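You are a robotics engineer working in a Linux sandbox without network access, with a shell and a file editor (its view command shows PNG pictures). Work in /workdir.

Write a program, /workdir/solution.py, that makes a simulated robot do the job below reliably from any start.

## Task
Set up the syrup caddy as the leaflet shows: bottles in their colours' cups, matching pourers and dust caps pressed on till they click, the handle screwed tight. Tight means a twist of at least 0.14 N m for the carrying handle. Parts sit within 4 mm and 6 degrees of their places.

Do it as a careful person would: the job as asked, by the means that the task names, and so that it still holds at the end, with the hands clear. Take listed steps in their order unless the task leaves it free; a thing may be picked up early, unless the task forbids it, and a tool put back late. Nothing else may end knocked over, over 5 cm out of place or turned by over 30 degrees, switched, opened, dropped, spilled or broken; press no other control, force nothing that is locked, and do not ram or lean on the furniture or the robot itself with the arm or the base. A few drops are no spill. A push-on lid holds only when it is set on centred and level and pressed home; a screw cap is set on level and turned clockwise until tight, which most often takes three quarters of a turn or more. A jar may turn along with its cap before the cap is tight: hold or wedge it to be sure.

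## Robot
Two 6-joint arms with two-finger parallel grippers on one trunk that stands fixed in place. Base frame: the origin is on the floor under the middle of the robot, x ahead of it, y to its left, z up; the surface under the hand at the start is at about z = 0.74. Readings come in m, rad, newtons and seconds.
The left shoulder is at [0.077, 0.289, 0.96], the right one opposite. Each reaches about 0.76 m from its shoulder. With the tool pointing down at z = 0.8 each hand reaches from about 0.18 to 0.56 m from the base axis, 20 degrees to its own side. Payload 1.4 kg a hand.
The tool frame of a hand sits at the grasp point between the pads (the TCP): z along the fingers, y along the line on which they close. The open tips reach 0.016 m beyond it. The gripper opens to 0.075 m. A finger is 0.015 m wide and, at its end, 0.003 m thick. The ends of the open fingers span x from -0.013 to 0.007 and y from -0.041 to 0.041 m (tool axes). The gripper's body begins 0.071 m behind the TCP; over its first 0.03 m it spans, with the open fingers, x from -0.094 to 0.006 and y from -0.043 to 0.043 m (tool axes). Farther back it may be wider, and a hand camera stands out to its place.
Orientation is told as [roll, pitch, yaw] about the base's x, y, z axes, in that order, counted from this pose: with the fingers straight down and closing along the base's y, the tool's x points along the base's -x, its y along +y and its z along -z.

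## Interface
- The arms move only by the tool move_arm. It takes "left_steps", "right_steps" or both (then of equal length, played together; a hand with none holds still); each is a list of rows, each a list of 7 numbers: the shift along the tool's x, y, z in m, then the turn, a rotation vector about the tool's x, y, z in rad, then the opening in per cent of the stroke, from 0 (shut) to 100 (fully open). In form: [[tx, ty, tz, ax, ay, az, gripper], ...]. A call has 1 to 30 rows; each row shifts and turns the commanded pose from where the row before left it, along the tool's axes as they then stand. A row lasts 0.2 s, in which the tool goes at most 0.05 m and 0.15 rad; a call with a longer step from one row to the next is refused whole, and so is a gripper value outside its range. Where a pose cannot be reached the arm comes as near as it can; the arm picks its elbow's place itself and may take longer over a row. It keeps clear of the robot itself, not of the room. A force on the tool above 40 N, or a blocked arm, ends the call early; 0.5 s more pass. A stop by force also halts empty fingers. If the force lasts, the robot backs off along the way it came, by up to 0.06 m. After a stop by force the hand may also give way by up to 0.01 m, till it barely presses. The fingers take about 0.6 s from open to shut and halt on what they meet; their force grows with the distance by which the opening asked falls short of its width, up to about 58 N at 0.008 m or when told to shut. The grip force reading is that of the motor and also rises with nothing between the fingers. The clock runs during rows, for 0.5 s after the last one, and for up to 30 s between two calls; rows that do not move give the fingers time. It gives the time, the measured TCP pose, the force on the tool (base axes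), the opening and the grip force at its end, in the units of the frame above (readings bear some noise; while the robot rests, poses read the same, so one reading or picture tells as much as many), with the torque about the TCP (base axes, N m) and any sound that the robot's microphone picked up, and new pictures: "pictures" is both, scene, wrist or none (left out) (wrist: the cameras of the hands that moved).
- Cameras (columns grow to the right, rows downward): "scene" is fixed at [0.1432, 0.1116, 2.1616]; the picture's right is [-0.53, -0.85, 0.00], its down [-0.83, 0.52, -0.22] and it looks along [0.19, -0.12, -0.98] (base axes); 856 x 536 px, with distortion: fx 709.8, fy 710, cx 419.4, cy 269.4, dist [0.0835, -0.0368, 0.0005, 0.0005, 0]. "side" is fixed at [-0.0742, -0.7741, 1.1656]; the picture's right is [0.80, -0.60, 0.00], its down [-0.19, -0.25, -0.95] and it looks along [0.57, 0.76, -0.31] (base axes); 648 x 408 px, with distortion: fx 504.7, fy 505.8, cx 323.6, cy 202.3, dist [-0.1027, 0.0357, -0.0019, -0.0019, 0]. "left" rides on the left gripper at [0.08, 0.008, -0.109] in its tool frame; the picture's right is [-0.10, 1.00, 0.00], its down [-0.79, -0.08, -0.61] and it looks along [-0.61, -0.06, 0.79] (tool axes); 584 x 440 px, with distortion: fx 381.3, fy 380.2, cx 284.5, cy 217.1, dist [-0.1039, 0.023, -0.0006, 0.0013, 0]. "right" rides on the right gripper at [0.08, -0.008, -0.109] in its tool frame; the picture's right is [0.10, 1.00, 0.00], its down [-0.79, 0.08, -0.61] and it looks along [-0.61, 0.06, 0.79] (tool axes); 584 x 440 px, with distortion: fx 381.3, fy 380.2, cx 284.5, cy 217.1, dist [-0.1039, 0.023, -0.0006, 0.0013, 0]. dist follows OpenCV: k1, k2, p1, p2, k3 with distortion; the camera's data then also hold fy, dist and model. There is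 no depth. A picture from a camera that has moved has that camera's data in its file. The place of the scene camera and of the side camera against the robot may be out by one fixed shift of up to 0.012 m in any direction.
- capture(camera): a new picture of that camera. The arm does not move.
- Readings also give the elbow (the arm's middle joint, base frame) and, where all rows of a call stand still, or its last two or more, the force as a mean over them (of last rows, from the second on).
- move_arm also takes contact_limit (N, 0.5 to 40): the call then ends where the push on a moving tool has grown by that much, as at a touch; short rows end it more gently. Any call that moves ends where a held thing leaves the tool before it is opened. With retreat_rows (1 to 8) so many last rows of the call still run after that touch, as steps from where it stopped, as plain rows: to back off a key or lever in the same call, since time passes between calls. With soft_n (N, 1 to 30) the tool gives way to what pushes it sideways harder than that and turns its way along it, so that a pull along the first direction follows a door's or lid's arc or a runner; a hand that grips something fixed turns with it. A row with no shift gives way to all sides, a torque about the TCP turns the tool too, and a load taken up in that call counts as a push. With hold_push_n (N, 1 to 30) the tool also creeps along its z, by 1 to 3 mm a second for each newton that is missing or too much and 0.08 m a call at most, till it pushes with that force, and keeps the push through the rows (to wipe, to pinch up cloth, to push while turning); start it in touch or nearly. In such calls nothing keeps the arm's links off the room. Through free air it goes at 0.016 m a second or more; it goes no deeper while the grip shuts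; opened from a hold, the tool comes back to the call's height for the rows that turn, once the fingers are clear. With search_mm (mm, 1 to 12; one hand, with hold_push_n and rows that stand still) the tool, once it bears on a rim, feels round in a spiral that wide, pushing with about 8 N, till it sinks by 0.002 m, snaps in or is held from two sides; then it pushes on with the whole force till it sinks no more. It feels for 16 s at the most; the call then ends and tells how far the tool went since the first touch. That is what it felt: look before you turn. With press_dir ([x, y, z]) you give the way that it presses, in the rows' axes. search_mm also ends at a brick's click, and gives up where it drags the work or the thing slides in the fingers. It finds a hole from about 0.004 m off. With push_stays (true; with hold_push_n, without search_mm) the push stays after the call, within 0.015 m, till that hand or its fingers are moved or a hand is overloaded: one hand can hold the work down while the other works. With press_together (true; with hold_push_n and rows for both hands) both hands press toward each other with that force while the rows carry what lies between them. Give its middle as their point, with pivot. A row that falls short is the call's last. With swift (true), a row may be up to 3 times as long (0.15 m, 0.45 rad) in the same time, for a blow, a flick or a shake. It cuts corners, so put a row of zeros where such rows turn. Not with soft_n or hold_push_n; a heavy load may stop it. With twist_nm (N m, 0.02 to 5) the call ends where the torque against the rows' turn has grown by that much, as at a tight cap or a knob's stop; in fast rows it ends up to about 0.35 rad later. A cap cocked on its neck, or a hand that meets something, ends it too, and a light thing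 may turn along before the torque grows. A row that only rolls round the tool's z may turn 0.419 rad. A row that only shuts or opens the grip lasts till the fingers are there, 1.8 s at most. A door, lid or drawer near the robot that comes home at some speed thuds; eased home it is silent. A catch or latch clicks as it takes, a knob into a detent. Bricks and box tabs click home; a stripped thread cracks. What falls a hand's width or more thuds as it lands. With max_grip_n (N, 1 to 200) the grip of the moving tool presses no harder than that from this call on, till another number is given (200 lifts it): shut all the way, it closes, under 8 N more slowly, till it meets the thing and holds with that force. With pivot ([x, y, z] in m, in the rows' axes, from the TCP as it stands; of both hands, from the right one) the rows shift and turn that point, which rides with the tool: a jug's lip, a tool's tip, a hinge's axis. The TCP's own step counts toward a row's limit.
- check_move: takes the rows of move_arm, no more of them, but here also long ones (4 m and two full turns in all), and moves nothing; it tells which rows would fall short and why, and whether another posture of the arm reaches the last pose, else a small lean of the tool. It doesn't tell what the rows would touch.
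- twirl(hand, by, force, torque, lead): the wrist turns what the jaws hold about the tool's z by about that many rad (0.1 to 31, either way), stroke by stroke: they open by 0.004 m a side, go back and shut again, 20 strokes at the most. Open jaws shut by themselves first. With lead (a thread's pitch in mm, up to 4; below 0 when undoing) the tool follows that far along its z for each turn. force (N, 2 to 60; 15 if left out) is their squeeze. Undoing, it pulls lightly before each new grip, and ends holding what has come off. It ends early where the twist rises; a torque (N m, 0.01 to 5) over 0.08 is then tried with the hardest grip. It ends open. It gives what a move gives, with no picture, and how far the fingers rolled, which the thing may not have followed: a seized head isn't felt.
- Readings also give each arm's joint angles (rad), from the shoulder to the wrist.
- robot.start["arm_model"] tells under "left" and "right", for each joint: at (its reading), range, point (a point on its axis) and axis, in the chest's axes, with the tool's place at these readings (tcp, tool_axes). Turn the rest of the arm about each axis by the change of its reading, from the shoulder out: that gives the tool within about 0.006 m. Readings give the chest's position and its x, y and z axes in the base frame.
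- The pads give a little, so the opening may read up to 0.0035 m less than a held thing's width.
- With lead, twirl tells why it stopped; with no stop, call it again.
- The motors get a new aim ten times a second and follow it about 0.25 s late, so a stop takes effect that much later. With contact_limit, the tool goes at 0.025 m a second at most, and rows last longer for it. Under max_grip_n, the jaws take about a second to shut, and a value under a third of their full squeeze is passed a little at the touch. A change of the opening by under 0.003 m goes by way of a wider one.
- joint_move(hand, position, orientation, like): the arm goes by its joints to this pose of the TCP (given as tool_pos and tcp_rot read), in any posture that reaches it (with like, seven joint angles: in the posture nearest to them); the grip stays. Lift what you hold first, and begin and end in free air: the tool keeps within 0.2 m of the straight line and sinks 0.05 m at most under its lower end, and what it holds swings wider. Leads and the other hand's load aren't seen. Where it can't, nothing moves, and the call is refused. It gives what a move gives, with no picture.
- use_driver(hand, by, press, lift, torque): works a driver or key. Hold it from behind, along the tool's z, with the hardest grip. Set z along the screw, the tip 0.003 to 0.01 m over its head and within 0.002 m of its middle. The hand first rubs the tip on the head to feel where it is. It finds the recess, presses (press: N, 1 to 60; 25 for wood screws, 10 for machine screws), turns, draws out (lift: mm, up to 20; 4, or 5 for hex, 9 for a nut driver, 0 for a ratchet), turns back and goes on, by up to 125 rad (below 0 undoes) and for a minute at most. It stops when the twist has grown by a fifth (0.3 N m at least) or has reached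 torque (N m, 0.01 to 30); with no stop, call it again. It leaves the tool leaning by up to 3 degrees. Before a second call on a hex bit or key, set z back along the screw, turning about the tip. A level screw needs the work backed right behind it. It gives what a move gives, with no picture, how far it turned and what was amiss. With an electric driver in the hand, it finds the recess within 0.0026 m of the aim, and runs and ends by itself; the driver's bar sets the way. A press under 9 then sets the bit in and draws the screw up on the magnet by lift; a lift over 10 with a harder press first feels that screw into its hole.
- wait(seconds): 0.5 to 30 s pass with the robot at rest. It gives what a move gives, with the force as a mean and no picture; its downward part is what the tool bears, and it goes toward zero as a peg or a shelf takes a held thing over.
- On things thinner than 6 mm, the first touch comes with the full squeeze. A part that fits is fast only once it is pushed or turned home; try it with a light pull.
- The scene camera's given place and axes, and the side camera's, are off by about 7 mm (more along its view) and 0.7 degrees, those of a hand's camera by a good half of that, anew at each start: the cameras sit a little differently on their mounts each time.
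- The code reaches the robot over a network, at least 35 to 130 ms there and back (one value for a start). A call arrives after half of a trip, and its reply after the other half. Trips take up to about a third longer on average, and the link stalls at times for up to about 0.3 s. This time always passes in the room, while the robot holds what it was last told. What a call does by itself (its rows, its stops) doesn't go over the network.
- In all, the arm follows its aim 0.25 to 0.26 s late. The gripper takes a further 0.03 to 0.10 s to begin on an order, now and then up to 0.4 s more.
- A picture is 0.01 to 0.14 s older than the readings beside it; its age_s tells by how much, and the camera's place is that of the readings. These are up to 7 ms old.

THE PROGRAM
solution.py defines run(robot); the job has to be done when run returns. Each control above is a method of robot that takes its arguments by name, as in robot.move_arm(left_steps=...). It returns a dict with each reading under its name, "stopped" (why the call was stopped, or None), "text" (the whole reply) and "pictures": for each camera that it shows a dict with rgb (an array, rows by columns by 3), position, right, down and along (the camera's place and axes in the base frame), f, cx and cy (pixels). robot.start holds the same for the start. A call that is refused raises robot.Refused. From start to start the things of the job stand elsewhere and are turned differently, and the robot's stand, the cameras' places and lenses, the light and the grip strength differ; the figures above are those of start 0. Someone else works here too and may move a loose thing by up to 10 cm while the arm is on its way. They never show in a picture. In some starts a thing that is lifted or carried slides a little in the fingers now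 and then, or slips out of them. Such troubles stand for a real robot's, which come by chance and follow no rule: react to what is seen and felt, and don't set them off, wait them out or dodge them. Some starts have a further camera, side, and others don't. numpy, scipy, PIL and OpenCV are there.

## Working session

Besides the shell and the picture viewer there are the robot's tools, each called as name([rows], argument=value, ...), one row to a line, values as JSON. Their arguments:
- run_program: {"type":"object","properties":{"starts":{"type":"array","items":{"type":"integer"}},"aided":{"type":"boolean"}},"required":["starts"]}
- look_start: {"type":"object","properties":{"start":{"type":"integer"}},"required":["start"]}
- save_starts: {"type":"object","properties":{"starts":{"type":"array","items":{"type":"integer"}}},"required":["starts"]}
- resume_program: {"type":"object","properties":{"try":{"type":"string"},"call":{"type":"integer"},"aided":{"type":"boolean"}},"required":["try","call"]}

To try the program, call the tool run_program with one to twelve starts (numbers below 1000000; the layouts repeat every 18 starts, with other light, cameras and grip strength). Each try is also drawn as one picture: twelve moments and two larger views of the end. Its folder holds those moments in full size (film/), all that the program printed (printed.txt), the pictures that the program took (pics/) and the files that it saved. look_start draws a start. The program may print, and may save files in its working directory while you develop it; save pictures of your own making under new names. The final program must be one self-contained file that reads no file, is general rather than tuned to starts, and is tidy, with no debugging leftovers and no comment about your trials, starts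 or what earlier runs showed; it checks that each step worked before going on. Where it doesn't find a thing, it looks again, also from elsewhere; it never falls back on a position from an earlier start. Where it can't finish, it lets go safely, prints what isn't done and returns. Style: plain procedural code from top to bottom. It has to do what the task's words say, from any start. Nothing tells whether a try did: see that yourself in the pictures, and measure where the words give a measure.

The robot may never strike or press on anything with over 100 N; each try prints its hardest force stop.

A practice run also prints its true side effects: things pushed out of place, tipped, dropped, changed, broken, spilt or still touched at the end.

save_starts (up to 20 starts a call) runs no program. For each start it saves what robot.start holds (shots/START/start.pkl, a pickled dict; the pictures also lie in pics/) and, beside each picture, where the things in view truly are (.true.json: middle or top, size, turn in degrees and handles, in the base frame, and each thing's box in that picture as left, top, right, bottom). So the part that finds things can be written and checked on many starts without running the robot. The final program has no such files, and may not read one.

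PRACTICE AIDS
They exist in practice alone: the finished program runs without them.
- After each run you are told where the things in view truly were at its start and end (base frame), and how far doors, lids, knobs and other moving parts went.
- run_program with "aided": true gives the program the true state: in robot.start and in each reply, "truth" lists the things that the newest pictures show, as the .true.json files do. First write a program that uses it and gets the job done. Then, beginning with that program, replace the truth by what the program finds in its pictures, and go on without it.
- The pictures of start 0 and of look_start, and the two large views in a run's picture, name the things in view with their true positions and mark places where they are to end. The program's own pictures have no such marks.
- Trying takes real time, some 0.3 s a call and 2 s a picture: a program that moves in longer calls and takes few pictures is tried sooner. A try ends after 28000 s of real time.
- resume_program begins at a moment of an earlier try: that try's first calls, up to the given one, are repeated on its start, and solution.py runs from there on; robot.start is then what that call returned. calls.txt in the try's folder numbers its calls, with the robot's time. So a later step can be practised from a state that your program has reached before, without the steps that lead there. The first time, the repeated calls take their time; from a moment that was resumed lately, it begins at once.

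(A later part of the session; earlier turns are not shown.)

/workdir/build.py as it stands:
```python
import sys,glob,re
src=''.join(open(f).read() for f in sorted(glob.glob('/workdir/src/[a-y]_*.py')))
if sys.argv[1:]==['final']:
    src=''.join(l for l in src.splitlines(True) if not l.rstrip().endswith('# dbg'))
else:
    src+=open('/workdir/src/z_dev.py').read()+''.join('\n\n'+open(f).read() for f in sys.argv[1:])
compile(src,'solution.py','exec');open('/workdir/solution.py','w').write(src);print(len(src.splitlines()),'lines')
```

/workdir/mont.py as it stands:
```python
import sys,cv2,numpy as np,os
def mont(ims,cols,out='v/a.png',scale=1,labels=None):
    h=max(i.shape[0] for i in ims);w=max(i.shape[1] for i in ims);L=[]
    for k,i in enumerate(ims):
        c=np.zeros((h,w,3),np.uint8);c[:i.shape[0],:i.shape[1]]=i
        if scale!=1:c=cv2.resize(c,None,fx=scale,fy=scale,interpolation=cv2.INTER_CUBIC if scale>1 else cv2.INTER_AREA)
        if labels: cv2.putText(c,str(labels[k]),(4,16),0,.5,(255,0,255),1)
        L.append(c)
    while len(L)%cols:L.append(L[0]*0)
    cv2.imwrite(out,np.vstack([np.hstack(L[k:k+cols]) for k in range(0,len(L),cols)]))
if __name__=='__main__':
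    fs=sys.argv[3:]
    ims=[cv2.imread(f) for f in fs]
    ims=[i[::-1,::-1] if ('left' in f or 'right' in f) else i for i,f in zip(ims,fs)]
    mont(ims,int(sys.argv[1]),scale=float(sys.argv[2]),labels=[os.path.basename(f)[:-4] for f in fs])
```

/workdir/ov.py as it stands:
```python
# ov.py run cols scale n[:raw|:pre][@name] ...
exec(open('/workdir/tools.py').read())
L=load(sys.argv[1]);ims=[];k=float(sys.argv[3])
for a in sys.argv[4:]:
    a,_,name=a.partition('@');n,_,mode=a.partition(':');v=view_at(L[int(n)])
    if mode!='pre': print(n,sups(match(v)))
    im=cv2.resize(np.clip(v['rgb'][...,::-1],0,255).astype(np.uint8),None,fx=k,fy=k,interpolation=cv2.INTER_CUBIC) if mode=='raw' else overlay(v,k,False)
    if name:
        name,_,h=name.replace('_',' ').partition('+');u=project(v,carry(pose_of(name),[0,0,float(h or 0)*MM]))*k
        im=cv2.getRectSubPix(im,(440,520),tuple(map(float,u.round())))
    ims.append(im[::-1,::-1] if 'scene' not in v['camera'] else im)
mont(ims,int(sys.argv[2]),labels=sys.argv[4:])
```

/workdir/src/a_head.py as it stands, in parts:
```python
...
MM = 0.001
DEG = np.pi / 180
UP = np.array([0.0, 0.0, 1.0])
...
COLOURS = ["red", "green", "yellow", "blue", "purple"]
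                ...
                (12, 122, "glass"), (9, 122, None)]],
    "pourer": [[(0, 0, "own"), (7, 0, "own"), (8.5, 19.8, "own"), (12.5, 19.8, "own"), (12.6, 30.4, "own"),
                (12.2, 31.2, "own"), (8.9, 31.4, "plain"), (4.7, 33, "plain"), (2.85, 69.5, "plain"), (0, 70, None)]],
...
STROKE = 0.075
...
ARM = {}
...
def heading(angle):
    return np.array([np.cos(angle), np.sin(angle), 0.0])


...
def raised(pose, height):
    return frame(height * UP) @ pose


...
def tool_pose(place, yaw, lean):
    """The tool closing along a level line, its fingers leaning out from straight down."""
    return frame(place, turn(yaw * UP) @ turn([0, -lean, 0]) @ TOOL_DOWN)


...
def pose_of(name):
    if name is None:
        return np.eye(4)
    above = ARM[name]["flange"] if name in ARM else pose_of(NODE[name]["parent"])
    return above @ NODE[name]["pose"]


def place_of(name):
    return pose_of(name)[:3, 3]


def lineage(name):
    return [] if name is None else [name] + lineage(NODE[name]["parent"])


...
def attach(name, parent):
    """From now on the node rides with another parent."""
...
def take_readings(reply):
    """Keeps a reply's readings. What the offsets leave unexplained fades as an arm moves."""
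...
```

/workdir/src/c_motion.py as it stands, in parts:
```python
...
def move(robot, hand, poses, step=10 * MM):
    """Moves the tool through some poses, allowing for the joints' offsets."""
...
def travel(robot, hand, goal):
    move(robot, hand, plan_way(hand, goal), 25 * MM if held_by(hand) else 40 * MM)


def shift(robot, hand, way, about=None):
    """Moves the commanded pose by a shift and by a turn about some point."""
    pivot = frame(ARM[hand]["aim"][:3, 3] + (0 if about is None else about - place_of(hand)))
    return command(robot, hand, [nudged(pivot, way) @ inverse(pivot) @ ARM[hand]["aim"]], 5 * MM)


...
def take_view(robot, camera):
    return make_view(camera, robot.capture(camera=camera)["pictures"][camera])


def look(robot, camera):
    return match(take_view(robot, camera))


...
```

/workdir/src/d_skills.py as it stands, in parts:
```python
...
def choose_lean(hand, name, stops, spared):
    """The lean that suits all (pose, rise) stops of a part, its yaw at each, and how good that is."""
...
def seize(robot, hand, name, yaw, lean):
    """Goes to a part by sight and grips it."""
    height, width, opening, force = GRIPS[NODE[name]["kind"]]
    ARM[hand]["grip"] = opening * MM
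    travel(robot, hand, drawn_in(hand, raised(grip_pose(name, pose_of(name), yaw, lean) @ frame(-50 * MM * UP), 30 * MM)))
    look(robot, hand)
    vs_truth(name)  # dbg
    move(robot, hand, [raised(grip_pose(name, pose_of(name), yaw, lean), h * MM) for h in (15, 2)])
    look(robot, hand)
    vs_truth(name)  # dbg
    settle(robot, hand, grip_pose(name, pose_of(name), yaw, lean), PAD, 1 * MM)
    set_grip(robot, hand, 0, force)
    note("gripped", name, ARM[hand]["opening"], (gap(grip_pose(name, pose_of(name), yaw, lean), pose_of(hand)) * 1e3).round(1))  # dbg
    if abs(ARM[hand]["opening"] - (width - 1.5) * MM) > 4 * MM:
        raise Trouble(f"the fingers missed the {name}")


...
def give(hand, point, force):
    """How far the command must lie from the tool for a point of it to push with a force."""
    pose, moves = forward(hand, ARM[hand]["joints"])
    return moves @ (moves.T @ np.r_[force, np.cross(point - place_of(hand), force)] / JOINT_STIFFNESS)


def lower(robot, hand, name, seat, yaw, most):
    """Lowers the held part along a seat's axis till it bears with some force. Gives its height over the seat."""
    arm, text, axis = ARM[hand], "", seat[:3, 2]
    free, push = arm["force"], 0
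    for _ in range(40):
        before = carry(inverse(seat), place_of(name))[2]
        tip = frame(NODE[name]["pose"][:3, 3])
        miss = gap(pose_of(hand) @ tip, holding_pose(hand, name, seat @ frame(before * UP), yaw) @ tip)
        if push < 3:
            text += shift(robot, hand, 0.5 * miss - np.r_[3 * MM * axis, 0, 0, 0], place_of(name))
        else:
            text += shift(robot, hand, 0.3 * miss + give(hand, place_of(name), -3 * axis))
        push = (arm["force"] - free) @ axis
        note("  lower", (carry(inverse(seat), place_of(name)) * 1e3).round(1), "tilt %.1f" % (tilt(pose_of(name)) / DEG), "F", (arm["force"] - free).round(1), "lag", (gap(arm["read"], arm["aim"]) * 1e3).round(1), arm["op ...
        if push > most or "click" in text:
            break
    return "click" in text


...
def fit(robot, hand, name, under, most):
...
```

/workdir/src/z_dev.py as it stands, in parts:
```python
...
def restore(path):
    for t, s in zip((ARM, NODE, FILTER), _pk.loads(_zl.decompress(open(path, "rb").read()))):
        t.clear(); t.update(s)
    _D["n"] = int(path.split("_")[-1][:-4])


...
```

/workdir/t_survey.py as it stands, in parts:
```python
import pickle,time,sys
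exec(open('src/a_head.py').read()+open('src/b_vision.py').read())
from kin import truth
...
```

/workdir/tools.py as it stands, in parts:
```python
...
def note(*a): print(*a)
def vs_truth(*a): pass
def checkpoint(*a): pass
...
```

```bash
cd /workdir && f=runs/006_start0/notes.txt; grep 'RESULT\|CHECK\|lean\|settled' $f | cut -c1-150; awk '/CHECKPOINT yellow bottle/,/RESULT yellow/' $f | grep lower | cut -c1-150; awk '/CHECKPOINT blue pourer/,/Traceback/' $f | cut -c1-200
```

```text
12 lean red cup (35, array([3.]), np.float64(12.1))
19 settled 3 [-0.5 -0.7  0.1 -3.1  0.9 -2.5]
26 CHECKPOINT yellow bottle
26 lean yellow bottle (25, array([  5., -39.]), np.float64(18.0))
31 settled 1 [-0.1  0.1 -0.6  7.4  3.4 -0.9]
40 settled 2 [ 0.   0.6  0.   3.6 -0.2  0.7]
54 RESULT yellow bottle [0.  0.9 0.2] 0.0
54 CHECKPOINT red bottle
54 lean red bottle (25, array([-10., -46.]), np.float64(18.0))
59 settled 1 [ 0.4 -0.7  0.9 -1.8  3.5 -0.8]
70 settled 4 [ 0.  -0.5  0.2 -2.2  1.4  2.8]
84 RESULT red bottle [-0.6  0.9  0.4] 0.0
84 CHECKPOINT blue bottle
84 lean blue bottle (30, array([ -9., -31.]), np.float64(17.0))
90 settled 2 [ 0.4  0.1  0.8 -4.  -0.5  0.5]
102 settled 5 [-0.3  0.6 -0.1  2.7  1.3 -2.2]
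117 RESULT blue bottle [-0.1  1.2  0.3] 0.0
117 CHECKPOINT green bottle
117 lean green bottle (25, array([ -4., -17.]), np.float64(14.9))
125 settled 4 [-0.1 -0.6  0.6  2.  -0.6 -2.4]
138 settled 6 [ 0.5 -0.2  0.6  0.7 -0.6  0.5]
153 RESULT green bottle [0.7 0.3 1.3] 0.0
153 CHECKPOINT purple bottle
153 lean purple bottle (35, array([  5., -53.]), np.float64(14.0))
162 settled 5 [ 0.8 -0.  -0.1 -0.4  3.6 -3.1]
173 settled 4 [ 0.   0.4  0.5 -1.5 -1.6 -1.3]
188 RESULT purple bottle [0.3 0.7 1.1] 0.0
189 CHECKPOINT blue pourer
189 lean blue pourer (30, array([12., 41.]), np.float64(17.0))
195 settled 2 [ 0.  -0.3  0.2 -1.2  2.6  0.8]
205 settled 3 [ 0.1  0.  -0.2  0.3 -1.4  1.8]
221 RESULT blue pourer [ 9.   7.9 -1.4] 2.3
221 CHECKPOINT purple pourer
221 lean purple pourer (25, array([ 6., 48.]), np.float64(17.4))
228 settled 3 [0.6 0.  0.1 0.4 2.2 2.5]
236 settled 1 [ 0.5 -0.3  0.3  1.7  0.1 -4.2]
41   lower [-0.4 -0.7 22. ] tilt 0.0 F [-1.   0.8  0. ] lag [  2.5  -3.4   2.  -10.  -12.4  -4.6] 0.0422
42   lower [ 0.  -1.5 20.3] tilt 0.0 F [-0.6  0.9  0.7] lag [  1.8  -2.9   0.8  -6.3 -10.2  -2.2] 0.0422
43   lower [-0.7 -1.1 16.2] tilt 0.0 F [ 0.4 -0.3 -0.2] lag [  1.8  -2.2   1.8  -7.8 -14.6  -0.8] 0.0422
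44   lower [-0.2  0.4 12. ] tilt 0.0 F [ 2.  -1.1  0.4] lag [  2.5  -2.8   3.1 -10.7 -13.5  -0.5] 0.0422
45   lower [-0.4  0.3 10.4] tilt 0.0 F [ 0.5  0.1 -0.1] lag [  2.7  -2.6   1.7 -11.6 -13.8  -0.7] 0.0422
46   lower [-0.4  0.3  7.5] tilt 0.0 F [0.  1.  0.1] lag [  3.   -2.5   1.6 -12.5 -14.1  -0.3] 0.0422
47   lower [-0.1 -1.2  4.8] tilt 0.0 F [1.  0.  0.4] lag [  2.2  -1.7   1.4 -10.9 -11.3   0.1] 0.0422
48   lower [0.3 0.  0.6] tilt 0.0 F [-1.1  1.  -0.2] lag [  2.3  -2.4   2.6 -11.7 -11.6  -0.5] 0.0422
49   lower [ 0.3 -0.1 -0.5] tilt 0.0 F [ 0.4 -0.4  6.5] lag [  2.3  -2.5   0.8 -10.6  -9.5   0.4] 0.0422
189 CHECKPOINT blue pourer
189 lean blue pourer (30, array([12., 41.]), np.float64(17.0))
189 way right 25.2 [array([ 0.504, -0.207,  0.873])]
191    look right 0.2s bCap9 gCap9 yCup9 bPou9 gPou9 pPou9 rPou9 yPou9
191    TRUTH blue pourer true [ 527 -201  785] tilt 0 est-true [ 4.1 -1.3  0. ] est tilt 0.0
193    look right 0.2s bCap9 gCap9 pCap9 bPou9 pPou9 rPou9 yPou9
193    TRUTH blue pourer true [ 527 -201  785] tilt 0 est-true [ 3.8 -1.7  0. ] est tilt 0.0
195 settled 2 [ 0.  -0.3  0.2 -1.2  2.6  0.8]
196 gripped blue pourer 0.0073 [ 1.4  0.5  0.8 -2.2 -3.2 -2.9]
198    look right 0.3s bCap9 gCap9 pCap9 bPou6 pPou9 rPou9 yPou9
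198    TRUTH blue pourer true [ 525 -201  814] tilt 0 est-true [ 2.8 -1.4  0.5] est tilt 0.0
198 way right 0.2 [array([ 0.527, -0.203,  0.953]), array([0.466, 0.051, 0.953]), array([0.466, 0.051, 0.953])]
200    look right 0.2s bBot6 bPou6
200    TRUTH blue pourer true [461  57 938] tilt 0 est-true [ 4.8 -3.5  1.1] est tilt 0.2 | blue bottle true [462  54 823] tilt 0 est-true [ 4.5 -1.8  0.5] est tilt 0.0
202    look right 0.2s bBot4 bPou6
202    TRUTH blue pourer true [460  56 922] tilt 1 est-true [ 4.7 -3.3  1.6] est tilt 0.0 | blue bottle true [462  54 823] tilt 0 est-true [ 4.5 -1.8  0.5] est tilt 0.0
205 settled 3 [ 0.1  0.  -0.2  0.3 -1.4  1.8]
206   lower [-1.1 -1.8 17.9] tilt 0.0 F [1.5 0.3 0.9] lag [ 2.2 -0.5  2.8  0.6 -1.5  8.2] 0.0073
207   lower [-0.5 -1.3 16.8] tilt 0.0 F [-2.  -1.6  0.6] lag [ 2.2 -0.1  0.9  0.4 -3.2  7.5] 0.0073
208   lower [-0.  -0.2 15.4] tilt 0.0 F [-1.  -1.   1.3] lag [ 1.9 -0.3 -0.7 -1.9 -2.1  6.9] 0.0073
209   lower [ 0.4 -1.3 12.1] tilt 0.0 F [-0.9 -0.3  1.9] lag [ 1.8  0.9 -0.4 -0.5 -5.6  6.3] 0.0073
210   lower [-1.2 -0.6  6.8] tilt 0.0 F [-1.8 -1.5  0.2] lag [ 3.   0.2  1.8  1.  -6.5  1.6] 0.0073
211   lower [-1.1  0.1  4.8] tilt 0.0 F [-3.1 -3.2 -0.1] lag [ 3.3 -0.4  0.8  2.  -5.3 -0. ] 0.0073
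212   lower [-0.4 -0.2  2.5] tilt 0.0 F [-1.3 -1.8  1.4] lag [ 3.3 -0.1  0.2  2.2 -6.  -1.7] 0.0073
213    !! None ['heard: snap']
213   lower [-0.4  0.4  0.4] tilt 0.0 F [-0.9 -2.1  3.8] lag [ 3.3 -0.6 -0.7  1.5 -6.2 -3.1] 0.0073
214   lower [-0.6  0.9 -2.2] tilt 0.0 F [-3.  -4.3 16. ] lag [ -0.4  -5.  -12.7 -22.3  21.3  -4.5] 0.0073
215   lower [ 2.   1.1 -5.9] tilt 0.0 F [-6.5 -6.5 25.2] lag [ -6.4  -8.  -23.3 -49.7  53.3  -1.4] 0.0073
216   lower [  3.2   2.8 -13. ] tilt 0.0 F [-6.6 -5.2 30.2] lag [-12.7 -12.9 -30.8 -74.2  83.5  -2.4] 0.0073
217    look right 0.2s bBot0 pBot0 Cad0 bPou9
217    TRUTH blue pourer true [469  60 900] tilt 4 est-true [  1.4  -6.4 -13.3] est tilt 0.0 | blue bottle true [465  56 824] tilt 4 est-true [ 1.5 -3.8 -0.5] est tilt 0.0
221    look right 0.2s bBot3 bPou0
221    TRUTH blue pourer true [462  53 899] tilt 0 est-true [12.4  6.2 -0.7] est tilt 2.3 | blue bottle true [462  53 823] tilt 0 est-true [ 4.5 -0.8  0.5] est tilt 0.0
221 RESULT blue pourer [ 9.   7.9 -1.4] 2.3
221 CHECKPOINT purple pourer
221 lean purple pourer (25, array([ 6., 48.]), np.float64(17.4))
221 way right 7.0 [array([ 0.529, -0.306,  0.876])]
223    look right 0.2s gCap9 pCap9 rCap9 yCap9 Han9 gPou9 pPou9 rPou9 yPou9 Sle7
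223    TRUTH purple pourer true [ 549 -303  785] tilt 0 est-true [ 2.6 -1.3  0. ] est tilt 0.0
225    look right 0.2s pCap9 rCap9 yCap9 Han0 gPou9 pPou9 rPou9 Sle6
225    TRUTH purple pourer true [ 549 -303  785] tilt 0 est-true [ 2.4 -1.4  0. ] est tilt 0.0
228 settled 3 [0.6 0.  0.1 0.4 2.2 2.5]
229 gripped purple pourer 0.0074 [ 0.3 -1.  -0.6  4.7  1.4 -0. ]
231    look right 0.2s gCap9 pCap9 rCap9 yCap9 Han3 gPou9 pPou6 rPou9 Sle6
231    TRUTH purple pourer true [ 546 -301  812] tilt 0 est-true [ 1.8 -2.5 -0.1] est tilt 0.0
231 way right 0.6 [array([ 0.546, -0.304,  0.953]), array([0.388, 0.07 , 0.953]), array([0.388, 0.07 , 0.953])]
233    look right 0.3s bBot5 pBot3 Cad9 bCup9 bPou0 pPou6
233    TRUTH purple pourer true [382  75 938] tilt 0 est-true [ 4.3 -2.7  1.3] est tilt 0.0 | purple bottle true [385  73 823] tilt 0 est-true [ 4.4 -2.1  1.1] est tilt 0.0
235    look right 0.2s bBot5 pBot4 yBot2 Cad8 bCup6 bPou0 pPou6
235    TRUTH purple pourer true [382  75 926] tilt 0 est-true [ 4.7 -2.6  1. ] est tilt 0.0 | purple bottle true [385  73 823] tilt 0 est-true [ 4.4 -2.   1.2] est tilt 0.0
236 settled 1 [ 0.5 -0.3  0.3  1.7  0.1 -4.2]
237   lower [ 0.9 -0.7 16.4] tilt 0.0 F [2.3 2.5 0. ] lag [ 1.8  1.5  3.  -0.2 -0.9 -3.4] 0.0073
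238   lower [ 0.5  0.1 14.8] tilt 0.0 F [0.8 0.6 0.5] lag [ 1.4  1.2  1.6 -1.1 -0.5 -2.9] 0.007
239   lower [ 0.2 -0.5 12.7] tilt 0.0 F [1.5 0.4 0.5] lag [ 1.8  1.4  0.7  0.1 -2.2 -2.2] 0.007
240   lower [-0.1 -0.7 10. ] tilt 0.0 F [0.5 0.5 0.9] lag [ 2.2  1.4  0.4  0.5 -3.1 -1.6] 0.007
241   lower [ 0.1 -0.5  7.7] tilt 0.0 F [0.5 0.6 0. ] lag [ 2.3  1.6 -0.3  0.1 -3.4  0.1] 0.007
242   lower [-0.4 -0.5  4.4] tilt 0.0 F [1.  0.9 1.3] lag [ 2.8  1.3  0.   0.6 -2.  -0.9] 0.007
243   lower [-0.5 -0.5  3.1] tilt 0.0 F [0.3 0.5 0.4] lag [ 3.3  1.2 -1.7 -0.6 -0.2 -0.7] 0.007
244    !! None ['heard: snap']
244   lower [ 0.3 -0.2 -0.1] tilt 0.0 F [-1.9 -1.7  1.3] lag [ 2.8  1.7 -1.5 -1.  -1.8  1.7] 0.007
245   lower [-0.1 -0.  -0.4] tilt 0.0 F [-0.5  0.   6.4] lag [ 2.9  1.4 -4.2 -1.5 -2.1  2.1] 0.007
246   lower [-0.8 -0.2 -2.9] tilt 0.0 F [-1.5 -2.6 20.8] lag [  0.6  -3.  -13.9 -28.5  21.5   1. ] 0.007
247   lower [-0.5 -1.5 -9.4] tilt 0.7 F [-3.2 -4.8 26.4] lag [ -1.8  -6.9 -19.7 -41.9  32.8  -0.4] 0.0072
248    !! stopped in row 4 (right hand): the force on the tool passed its limit at 42 N (the readings are from after the stop); the commanded pose is now the measured one ['stopped in row 4 (right han
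248 Traceback (most recent call last):
```

```bash
cd /workdir && python3 ov.py 006_start0 2 1.4 198 200:raw 202 235
```

```text
198 bCap9 gCap9 pCap9 bPou6 pPou9 rPou9 yPou9
200 bBot6 bPou6
202 bBot4 bPou6
235 bBot5 pBot4 yBot2 Cad8 bCup6 bPou0 pPou6
```

View /workdir/v/a.png

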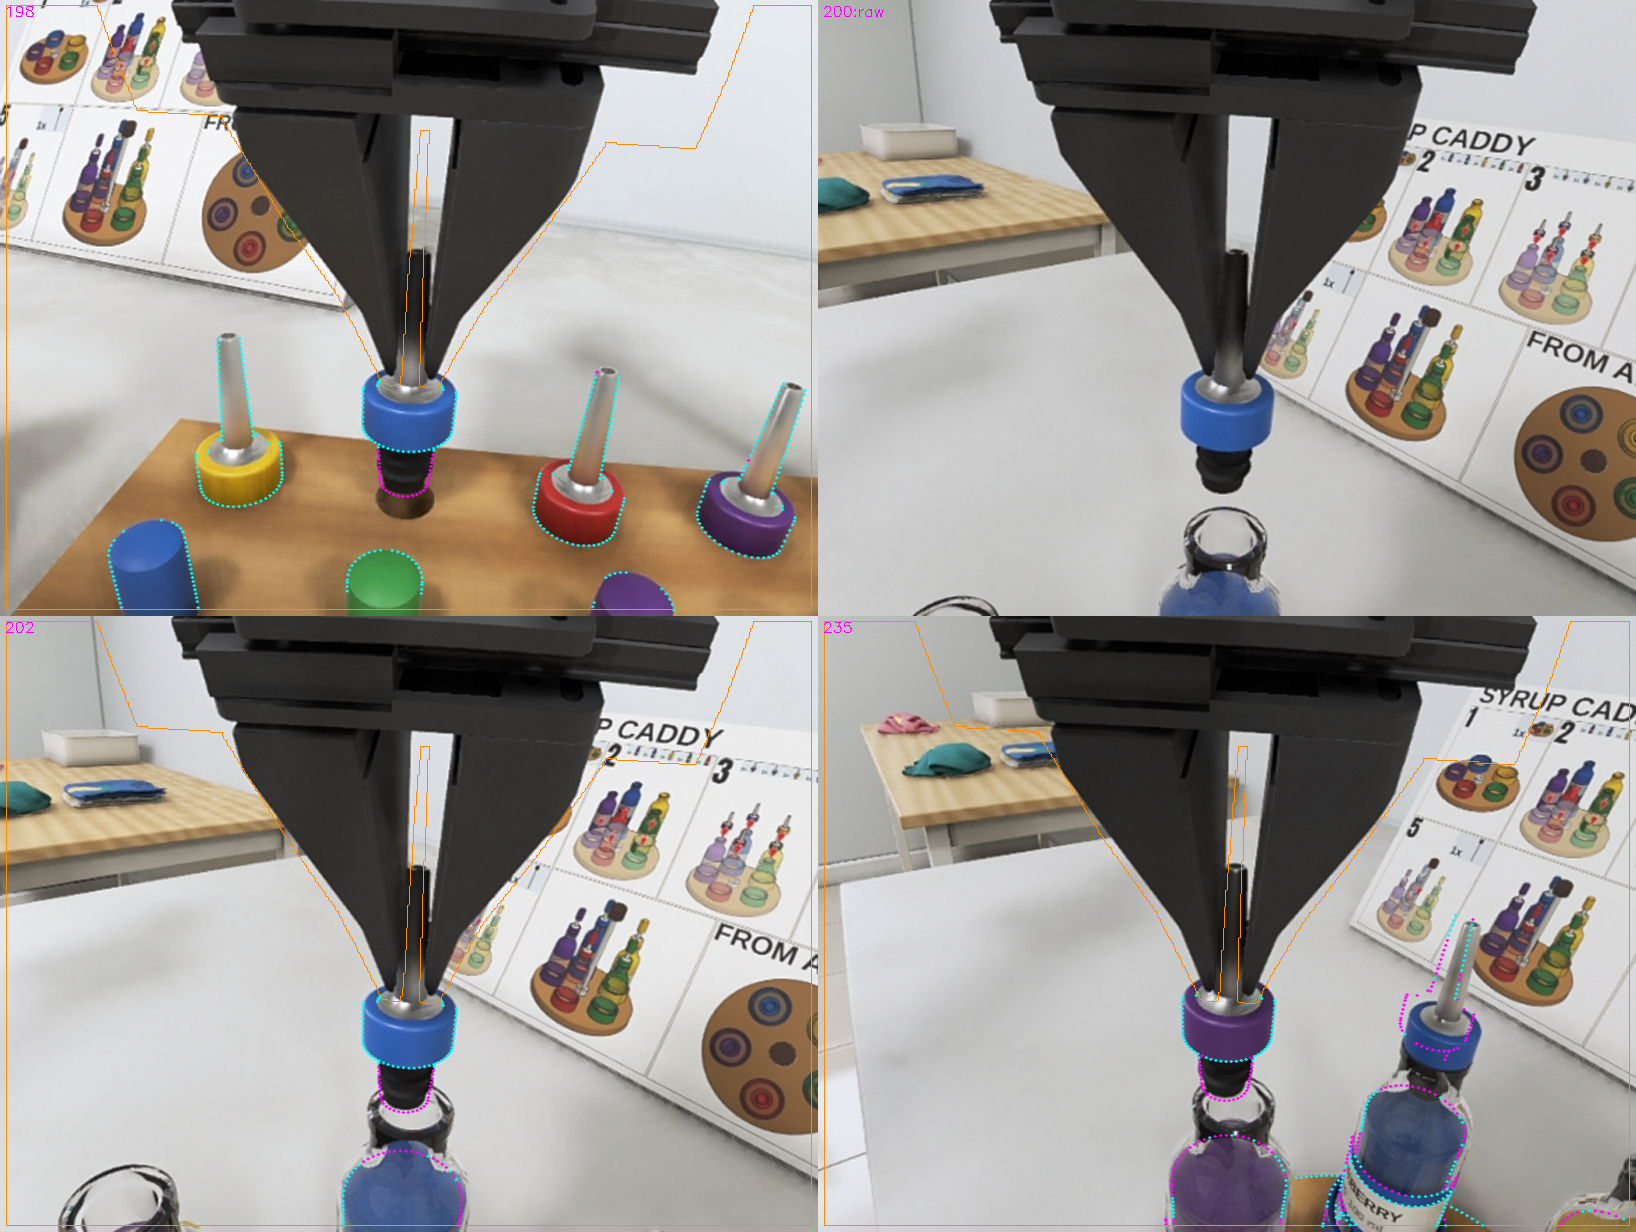

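```bash
cd /workdir && python3 - <<'E'
s=open('src/a_head.py').read()
s=s.replace('[(0, 0, "own"), (7, 0, "own"), (8.5, 19.8, "own"), (12.5, 19.8, "own")','[(0, 0, "plain"), (5.5, 0, "plain"), (7, 4, "plain"), (8, 12, "plain"), (8.3, 19.8, None), (12.5, 19.8, "own")')
open('src/a_head.py','w').write(s)
s=open('src/d_skills.py').read()
s=s.replace('"click" in text','"snap" in text')
s=s.replace('''        if push < 3:
            text += shift(robot, hand, 0.5 * miss - np.r_[3 * MM * axis, 0, 0, 0], place_of(name))
        else:
            text += shift(robot, hand, 0.3 * miss + give(hand, place_of(name), -3 * axis))
''','''        text += shift(robot, hand, 0.5 * miss - np.r_[(3 if before > 7 * MM else 1) * MM * axis, 0, 0, 0], place_of(name))
''')
s=s.replace('''    look(robot, hand)
    vs_truth(name, under)  # dbg
''','''    look(robot, hand)
    vs_truth(name, under)  # dbg
    if hand == "right":
        look(robot, "left")
        vs_truth(name, under)  # dbg
''')
open('src/d_skills.py','w').write(s)
E
cat > exp4.py <<'E'
def experiment(robot):
    restore("/workdir/runs/006_start0/cp_189.bin"); take_readings(robot.start)
    c = place_of("caddy"); yaw = -55 * DEG
    ARM["left"]["grip"] = STROKE
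    travel(robot, "left", tool_pose(c - .19 * heading(yaw) + .15 * UP, yaw, 30 * DEG))
    look(robot, "left")
    order = sorted(COLOURS, key=lambda c: -np.linalg.norm(place_of(c + " bottle") - ARM["right"]["points"][0]))
    for c in order:
        checkpoint(c + " pourer")
        fit(robot, "right", c + " pourer", c + " bottle", 14)
    for c in order:
        checkpoint(c + " cap")
        fit(robot, "right", c + " cap", c + " pourer", 12)
    checkpoint("handle")
    lean, yaws, score = choose_lean("right", "handle", [(pose_of("handle"), 100 * MM)], lineage("handle"))
    seize(robot, "right", "handle", yaws[0], lean)
    attach("handle", "right")
    for k in range(4):
        move(robot, "right", [raised(pose_of("right"), 24 * MM)], 8 * MM); note(ARM["right"]["force"]); take_view(robot, "side")
    travel(robot, "right", tool_pose([.34, -.17, 1.03], 30 * DEG, lean))
    take_view(robot, "right")
    travel(robot, "left", tool_pose([.26, -.02, .88], -65 * DEG, 35 * DEG))
    take_view(robot, "left")
E
python3 build.py exp4.py
```

```text
1171 lines
```

resume_program(try="006_start0", call=189, aided=true)

```text
start 0: the program ran to its end; ended at 706 s after 428 calls; force stops 0; side effects: syrup handle is still touched; picture: runs/007_start0/film.png
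truly, at the start (base frame, m): syrup caddy base middle [0.588, 0.07, 0.762], turned -91.0 degrees; red syrup bottle middle [0.475, 0.231, 0.801], turned -84.0 degrees; green syrup bottle middle [0.622, 0.26, 0.801], turned -94.0 degrees; yellow syrup bottle middle [0.468, 0.339, 0.801], turned -102.0 degrees; blue syrup bottle middle [0.552, 0.223, 0.801], turned -91.0 degrees; purple syrup bottle middle [0.664, 0.351, 0.801], turned -118.0 degrees; red pourer middle [0.538, -0.252, 0.785], turned -78.0 degrees; red dust cap middle [0.511, -0.364, 0.782], turned -78.0 degrees; green pourer middle [0.56, -0.354, 0.785], turned -78.0 degrees; green dust cap middle [0.479, -0.211, 0.782], turned -78.0 degrees; yellow pourer middle [0.517, -0.15, 0.785], turned -78.0 degrees; yellow dust cap middle [0.5, -0.313, 0.782], turned -78.0 degrees; blue pourer middle [0.527, -0.201, 0.785], turned -78.0 degrees; blue dust cap middle [0.468, -0.16, 0.782], turned -78.0 degrees; purple pourer middle [0.549, -0.303, 0.785], turned -78.0 degrees; purple dust cap middle [0.489, -0.262, 0.782], turned -78.0 degrees
truly, at the end (base frame, m): syrup caddy base middle [0.41, 0.009, 0.762], turned -86.0 degrees; red syrup bottle middle [0.342, 0.006, 0.823], turned -120.0 degrees; green syrup bottle middle [0.394, -0.056, 0.823], turned -107.0 degrees; yellow syrup bottle middle [0.468, -0.026, 0.823], turned -146.0 degrees; blue syrup bottle middle [0.462, 0.054, 0.823], turned -112.0 degrees; purple syrup bottle middle [0.385, 0.073, 0.823], turned -175.0 degrees; red pourer middle [0.342, 0.006, 0.899], turned -35.0 degrees; red dust cap middle [0.342, 0.006, 0.928], turned -24.0 degrees; green pourer middle [0.394, -0.056, 0.899], turned -25.0 degrees; green dust cap middle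 [0.394, -0.056, 0.928], turned -54.0 degrees; yellow pourer middle [0.468, -0.026, 0.899], turned -65.0 degrees; yellow dust cap middle [0.468, -0.026, 0.928], turned -43.0 degrees; blue pourer middle [0.462, 0.054, 0.899], turned -48.0 degrees; blue dust cap middle [0.462, 0.054, 0.928], turned -56.0 degrees; purple pourer middle [0.385, 0.073, 0.899], turned -34.0 degrees; purple dust cap middle [0.385, 0.073, 0.928], turned -35.0 degrees
```

```bash
cd /workdir && f=runs/007_start0/notes.txt; grep 'RESULT\|lean' $f | cut -c1-150; grep -B2 -A1 snap $f | grep lower | cut -c1-100; awk '/CHECKPOINT red cap/,/RESULT red/' $f | cut -c1-190;  awk '/CHECKPOINT handle/,/END/' $f | cut -c1-150; ls runs/007_start0/pics | tail -12; python3 mont.py 2 1.3 $(ls runs/007_start0/pics/*.png | tail -4)
```

```text
191 lean blue pourer (30, array([12., 41.]), np.float64(17.0))
233 RESULT blue pourer [-1.3  0.7 -0.3] 0.0
233 lean purple pourer (25, array([ 6., 48.]), np.float64(17.4))
273 RESULT purple pourer [ 0.   0.1 -1. ] 0.0
273 lean yellow pourer (25, array([18., 33.]), np.float64(18.0))
314 RESULT yellow pourer [ 0.1 -0.3 -0.1] 0.0
314 lean red pourer (25, array([ 5., 47.]), np.float64(18.0))
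346 RESULT red pourer [-0.5  0.2 -0.7] 0.0
346 lean green pourer (50, array([-18.,  35.]), np.float64(7.6))
383 RESULT green pourer [ 0.4  0.8 -1.1] 0.9
383 lean blue cap (30, array([18., 41.]), np.float64(17.0))
426 RESULT blue cap [0.4 0.5 4.1] 0.0
426 lean purple cap (25, array([ 5., 48.]), np.float64(18.0))
466 RESULT purple cap [-0.2  0.2  4.1] 0.0
466 lean yellow cap (25, array([-2., 33.]), np.float64(18.0))
506 RESULT yellow cap [0.2 0.1 4.5] 0.9
506 lean red cap (35, array([-8., 47.]), np.float64(15.9))
556 RESULT red cap [0.5 0.8 3.9] 0.0
556 lean green cap (25, array([11., 35.]), np.float64(18.0))
597 RESULT green cap [0.2 0.3 4.2] 0.0
597 lean handle (35, array([-12.]), np.float64(15.9))
225   lower [0.4 0.1 0.6] tilt 0.0 F [1.3 1.1 0.4] lag [ 2.8 -0.7 -0.2 -5.3  0.5  2.7] 0.0072
226   lower [-0.2  0.4  0.3] tilt 0.0 F [0.7 1.3 0.8] lag [ 3.1 -1.  -0.9 -7.3  1.3  3.4] 0.0072
227   lower [ 0.  -0.4 -1. ] tilt 0.0 F [3.7 2.3 3.4] lag [ 3.2 -0.3 -0.6 -8.9  1.7  4.5] 0.0072
265   lower [-0.3 -0.1  0.4] tilt 0.0 F [-0.8 -1.5 -0.4] lag [ 3.5  0.3  0.5  0.3 -3.2  0.9] 0.0071
266   lower [ 0.3  0.5 -0.4] tilt 0.0 F [-1.4 -3.1  1.1] lag [ 2.8  0.3  0.3 -0.6 -2.8  1.5] 0.0071
267   lower [-0.1 -0.  -0.9] tilt 0.0 F [ 1.  -0.5  1.8] lag [ 3.2  0.3 -0.2 -1.2 -2.8  0.6] 0.0071
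306   lower [ 0.2 -0.2  1. ] tilt 0.0 F [-2.8 -2.6 -0.1] lag [  3.9  -0.1  -1.4  -2.4 -10.9   2.9] 0
307   lower [1.2 1.  0.4] tilt 0.0 F [-2.1 -0.4  2.2] lag [ 2.6 -0.1 -1.8 -4.3 -8.1  4. ] 0.0071
308   lower [ 0.3  0.  -0.9] tilt 0.0 F [-0.7 -1.7  5.4] lag [ 3.1  0.  -1.5 -5.3 -7.7  5. ] 0.0071
338   lower [-0.1 -0.3  2.3] tilt 0.0 F [-0.2 -0.4  0.9] lag [ 3.7 -0.5 -1.2 -4.2 -3.4  2.8] 0.007
339   lower [-0.3  0.3  0.1] tilt 0.0 F [-1.4 -1.4  1.5] lag [ 3.7 -1.  -0.  -4.1 -1.9  3.3] 0.007
340   lower [-0.3 -0.8 -0.8] tilt 0.0 F [-0.6  0.   2.6] lag [ 4.3 -0.4 -0.1 -3.4 -4.7  2.5] 0.007
375   lower [-0.1  0.   0.2] tilt 0.1 F [ 0.1 -0.8  1.4] lag [ 3.7  0.3  1.6  3.4  0.7 -2.2] 0.0071
376   lower [ 1.5  1.8 -0. ] tilt 0.3 F [-2.3 -2.1  2.7] lag [ 2.  -1.   0.8  0.7  3.8 -0.8] 0.0071
377   lower [ 0.6  1.1 -1.4] tilt 0.1 F [-2.4 -1.6  4.5] lag [ 2.1 -1.2  1.3  0.4  4.3 -1.5] 0.0071
418   lower [0.4 2.1 3.1] tilt 1.0 F [1.2 0.6 9.3] lag [ -3.   -3.8  -4.9 -20.3  29.4   2.7] 0.0143
419   lower [0.2 2.  2.9] tilt 0.9 F [-0.7 -1.4  4.7] lag [ -3.6  -4.3  -5.7 -22.4  32.    2.7] 0.01
420   lower [0.4 1.4 2.1] tilt 0.9 F [1.8 0.7 8.8] lag [ -4.   -4.3  -5.9 -25.2  35.5   2.7] 0.0143
458   lower [0.7 1.4 4.6] tilt 0.0 F [-0.9 -0.4  7.2] lag [  0.2  -2.8  -4.4 -18.6  11.4   0.8] 0.01
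459   lower [-0.4  1.6  4.2] tilt 0.0 F [-3.7 -2.3  4.7] lag [  0.4  -4.   -4.9 -18.2  12.9  -1.9] 0
460   lower [0.3 1.  3.2] tilt 0.0 F [-2.9 -1.5  6.6] lag [ -0.   -3.9  -4.9 -18.9  14.1  -1.5] 0.01
498   lower [0.6 1.2 4.2] tilt 0.7 F [-4.6 -3.2  0.1] lag [ 0.3 -0.9 -1.7 -9.  12.4  0. ] 0.0147
499   lower [0.1 1.  4.2] tilt 0.9 F [-1.1 -1.4  5.5] lag [  0.2  -1.1  -2.7 -12.   17.7  -0.5] 0.01
500   lower [-0.4  0.9  2.9] tilt 0.9 F [-2.4 -2.8  6. ] lag [  0.1  -1.6  -2.4 -14.3  21.7  -3.1] 0
548   lower [0.  1.8 3.9] tilt 0.3 F [-1.2 -0.8  8.1] lag [ -6.  -10.   -8.1 -48.6  41.8   4.2] 0.01
549   lower [0.3 0.8 3.6] tilt 0.3 F [-0.1 -1.1  9.2] lag [ -6.1  -9.7  -8.8 -50.9  44.3   5.1] 0.01
550   lower [-0.2  0.4  2.9] tilt 0.0 F [-0.4 -0.4 10.2] lag [ -5.7  -9.9  -9.  -50.7  46.4   5.9] 0
589   lower [0.1 1.3 4.6] tilt 1.2 F [-1.9 -1.   3.4] lag [  2.9  -1.9   0.1 -13.1   5.5   5.4] 0.01
590   lower [0.4 1.3 4.4] tilt 1.3 F [0.8 0.5 7.7] lag [  2.4  -2.3  -0.7 -16.2   9.6   4. ] 0.0139
591   lower [0.2 1.2 3. ] tilt 1.2 F [-1.7  0.7  6.6] lag [  2.2  -2.8  -0.4 -17.7  11.2   3.1] 0.01
506 CHECKPOINT red cap
506 lean red cap (35, array([-8., 47.]), np.float64(15.9))
506 way right 21.0 [array([ 0.481, -0.361,  0.866])]
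508    look right 0.2s rCap9 Han0 Sle9
508    TRUTH red cap true [ 511 -364  782] tilt 0 est-true [ 2.1 -2.2  0.4] est tilt 0.1
510    look right 0.2s rCap9 Han0 Sle9
510    TRUTH red cap true [ 511 -365  782] tilt 0 est-true [ 2.  -1.3  0.4] est tilt 0.1
513 settled 3 [-0.   0.3  0.5  1.3 -3.3 -2.9]
514 gripped red cap 0.0151 [ 0.3 -0.3 -0.5 -0.   1.1  4.1]
516    look right 0.2s rCap9 Han0 Sle8
516    TRUTH red cap true [ 507 -363  809] tilt 0 est-true [ 2.  -2.5  0. ] est tilt 0.1
516 way right 0.9 [array([ 0.485, -0.362,  1.136]), array([ 0.343, -0.001,  1.136]), array([ 0.343, -0.001,  0.976])]
519    look right 0.3s bBot6 pBot5 yBot6 Cad8 bCap9 rCap9 yCap9 bCup8 bPou8 gPou9 pPou7 rPou9 yPou8
519    TRUTH red cap true [338   7 963] tilt 0 est-true [ 3.9 -4.4 -0.2] est tilt 0.2 | red pourer true [341   6 899] tilt 0 est-true [ 4.7 -3.8  0.2] est tilt 0.0
520    look left  0.3s bBot5 gBot7 pBot7 rBot6 yBot5 Cad7 bCap9 pCap9 bCup9 gCup7 pCup8 rCup9 Han9 bPou9 gPou8 pPou6 rPou7 yPou6
520    TRUTH red cap true [338   7 962] tilt 0 est-true [ 3.9 -4.4  0.8] est tilt 0.2 | red pourer true [341   6 899] tilt 0 est-true [ 4.7 -3.8  0.2] est tilt 0.0
522    look right 0.3s bBot6 pBot5 rBot2 yBot6 Cad8 bCap9 rCap8 yCap9 bCup8 pCup9 bPou7 gPou9 pPou8 rPou9 yPou7
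522    TRUTH red cap true [338   6 952] tilt 0 est-true [ 3.6 -3.6  0. ] est tilt 0.3 | red pourer true [341   6 899] tilt 0 est-true [ 4.7 -3.8  0.2] est tilt 0.0
523    look left  0.3s bBot6 gBot6 pBot7 rBot6 yBot5 Cad7 bCap9 pCap9 bCup8 gCup6 pCup8 rCup9 Han9 bPou9 gPou8 pPou6 rPou7 yPou6
523    TRUTH red cap true [338   6 952] tilt 0 est-true [ 3.6 -3.7  0. ] est tilt 0.3 | red pourer true [341   6 899] tilt 0 est-true [ 4.7 -3.8  0.2] est tilt 0.0
530 settled 6 [-0.1  0.6  0.8 -2.4 -2.4 -4.3]
531   lower [ 0.1  0.7 25.4] tilt 0.0 F [-0.6  0.5 -0.3] lag [ 3.1 -1.4  1.2 -3.1 -5.   0.2] 0.0147
532   lower [ 0.8  0.4 22.9] tilt 0.0 F [ 0.4  0.  -0.3] lag [ 2.5 -1.   0.7 -1.9 -4.6 -0.4] 0.0147
533   lower [ 0.5  0.7 19.2] tilt 0.0 F [-0.7 -0.1  1.1] lag [ 2.1 -1.3  1.4 -1.1 -3.8 -1.6] 0.0147
534   lower [ 0.1 -0.6 14.2] tilt 0.0 F [ 0.4 -0.8  0.2] lag [ 2.8 -0.8  3.4 -0.8 -4.9  1.1] 0.0147
535   lower [ 0.3  0.2 12.8] tilt 0.0 F [-1.9 -0.6 -0.8] lag [ 2.3 -1.   1.8 -1.6 -3.7  1.9] 0.0147
536   lower [ 0.1 -0.5 11.1] tilt 0.0 F [-0.6 -0.9  0.4] lag [ 2.7 -0.6  0.5 -0.4 -4.6  2.7] 0.0147
537   lower [-0.4 -0.7  8.1] tilt 0.0 F [ 0.9 -0.4 -0.1] lag [ 3.4 -0.6  0.4  1.4 -4.9  3.1] 0.0147
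538   lower [-0.6  0.2  5.3] tilt 0.0 F [-0.7  0.3  0. ] lag [ 3.3 -1.2  0.3 -0.1 -3.7  3.1] 0.0147
539   lower [0.6 3.5 5.6] tilt 0.8 F [-1.  -0.6  3.7] lag [  0.7  -3.1  -0.9 -11.4   5.6   4.2] 0.0147
540   lower [0.9 3.4 5.4] tilt 1.0 F [-1.8 -1.5  2.5] lag [ -0.6  -3.9  -1.7 -18.6  13.1   7.5] 0.0147
541   lower [0.9 3.2 5.3] tilt 1.1 F [-0.5 -0.2  3.5] lag [ -1.7  -4.6  -2.6 -27.   18.7   4.5] 0.0147
542   lower [0.7 2.1 4.9] tilt 0.7 F [-0.4 -1.2  3.7] lag [ -2.1  -4.8  -3.2 -28.3  20.8   5. ] 0.0147
543   lower [0.3 1.8 4.5] tilt 0.6 F [-1.1  0.   5.5] lag [ -2.5  -5.3  -3.8 -31.8  22.8   2.6] 0.0147
544   lower [-0.2  3.1  4.5] tilt 0.5 F [-0.8 -0.5  5.9] lag [ -3.4  -7.2  -4.8 -35.1  26.3  -0.2] 0.0147
545   lower [-0.1  3.   4.6] tilt 0.6 F [-0.5 -0.4  7.3] lag [ -4.3  -8.2  -5.8 -40.1  31.   -2.1] 0.0147
546   lower [-0.4  2.9  4.5] tilt 0.7 F [-0.8 -1.4  6.8] lag [ -4.7  -9.4  -6.6 -43.9  38.3   1.5] 0.0148
547   lower [1.  2.2 3.9] tilt 0.6 F [-1.5 -0.3  8. ] lag [ -6.   -9.2  -7.1 -48.   41.2   4.4] 0.0148
548   lower [0.  1.8 3.9] tilt 0.3 F [-1.2 -0.8  8.1] lag [ -6.  -10.   -8.1 -48.6  41.8   4.2] 0.0148
549   lower [0.3 0.8 3.6] tilt 0.3 F [-0.1 -1.1  9.2] lag [ -6.1  -9.7  -8.8 -50.9  44.3   5.1] 0.0148
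550    !! None ['heard: snap']
550   lower [-0.2  0.4  2.9] tilt 0.0 F [-0.4 -0.4 10.2] lag [ -5.7  -9.9  -9.  -50.7  46.4   5.9] 0.0148
551    look right 0.3s bBot6 gBot3 pBot5 rBot5 yBot6 Cad8 bCap9 pCap9 rCap9 yCap9 bCup9 pCup5 yCup8 bPou6 gPou8 pPou9 rPou6 yPou7
551    TRUTH red cap true [343   7 928] tilt 0 est-true [ 3.5 -3.9 -0.2] est tilt 0.5 | red pourer true [343   7 899] tilt 1 est-true [ 2.8 -4.7  0.3] est tilt 0.0
555    look right 0.3s bBot5 pBot7 yBot4 Cad8 bCap9 pCap9 rCap9 yCap9 bCup8 bPou9 gPou9 pPou8 rPou9 yPou8
555    TRUTH red cap true [342   6 928] tilt 0 est-true [ 4.1 -3.3 -0.4] est tilt 1.0 | red pourer true [342   6 899] tilt 0 est-true [ 3.7 -3.7  0.3] est tilt 0.0
556    look left  0.3s bBot6 gBot6 pBot7 rBot7 yBot5 Cad7 bCap9 pCap9 rCap9 bCup9 gCup6 pCup8 rCup9 Han9 bPou9 gPou8 pPou7 rPou7 yPou6
556    TRUTH red cap true [342   6 928] tilt 0 est-true [ 4.2 -3.2 -0.5] est tilt 0.0 | red pourer true [342   6 899] tilt 0 est-true [ 3.7 -3.7  0.3] est tilt 0.0
556 RESULT red cap [0.5 0.8 3.9] 0.0
597 CHECKPOINT handle
597 lean handle (35, array([-12.]), np.float64(15.9))
597 way right 28.1 [array([ 0.541, -0.405,  1.016])]
599    look right 0.2s Han9
599    TRUTH 
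601    look right 0.2s Han6
601    TRUTH 
604 settled 3 [-0.6  0.6 -0.  -0.5  2.6  4.7]
605 gripped handle 0.0328 [ 0.2 -0.3  0.1 -0.2  1.7 -5. ]
606 [ 1.   0.1 -3.2]
608 [ 3.7 -0.6 -0.7]
610 [ 3.4 -1.2 -0.8]
612 [-1.4  0.  -2.8]
613 way right 4.4 [array([ 0.34, -0.17,  1.03])]
615 way left 1.5 [array([0.305, 0.164, 0.893]), array([ 0.26 , -0.02 ,  0.893]), array([ 0.26, -0.02,  0.88])]
617 END real 519 s cpu 40 s
658_side.json
658_side.png
660_side.json
660_side.png
662_side.json
662_side.png
664_side.json
664_side.png
666_right.json
666_right.png
668_left.json
668_left.png
```

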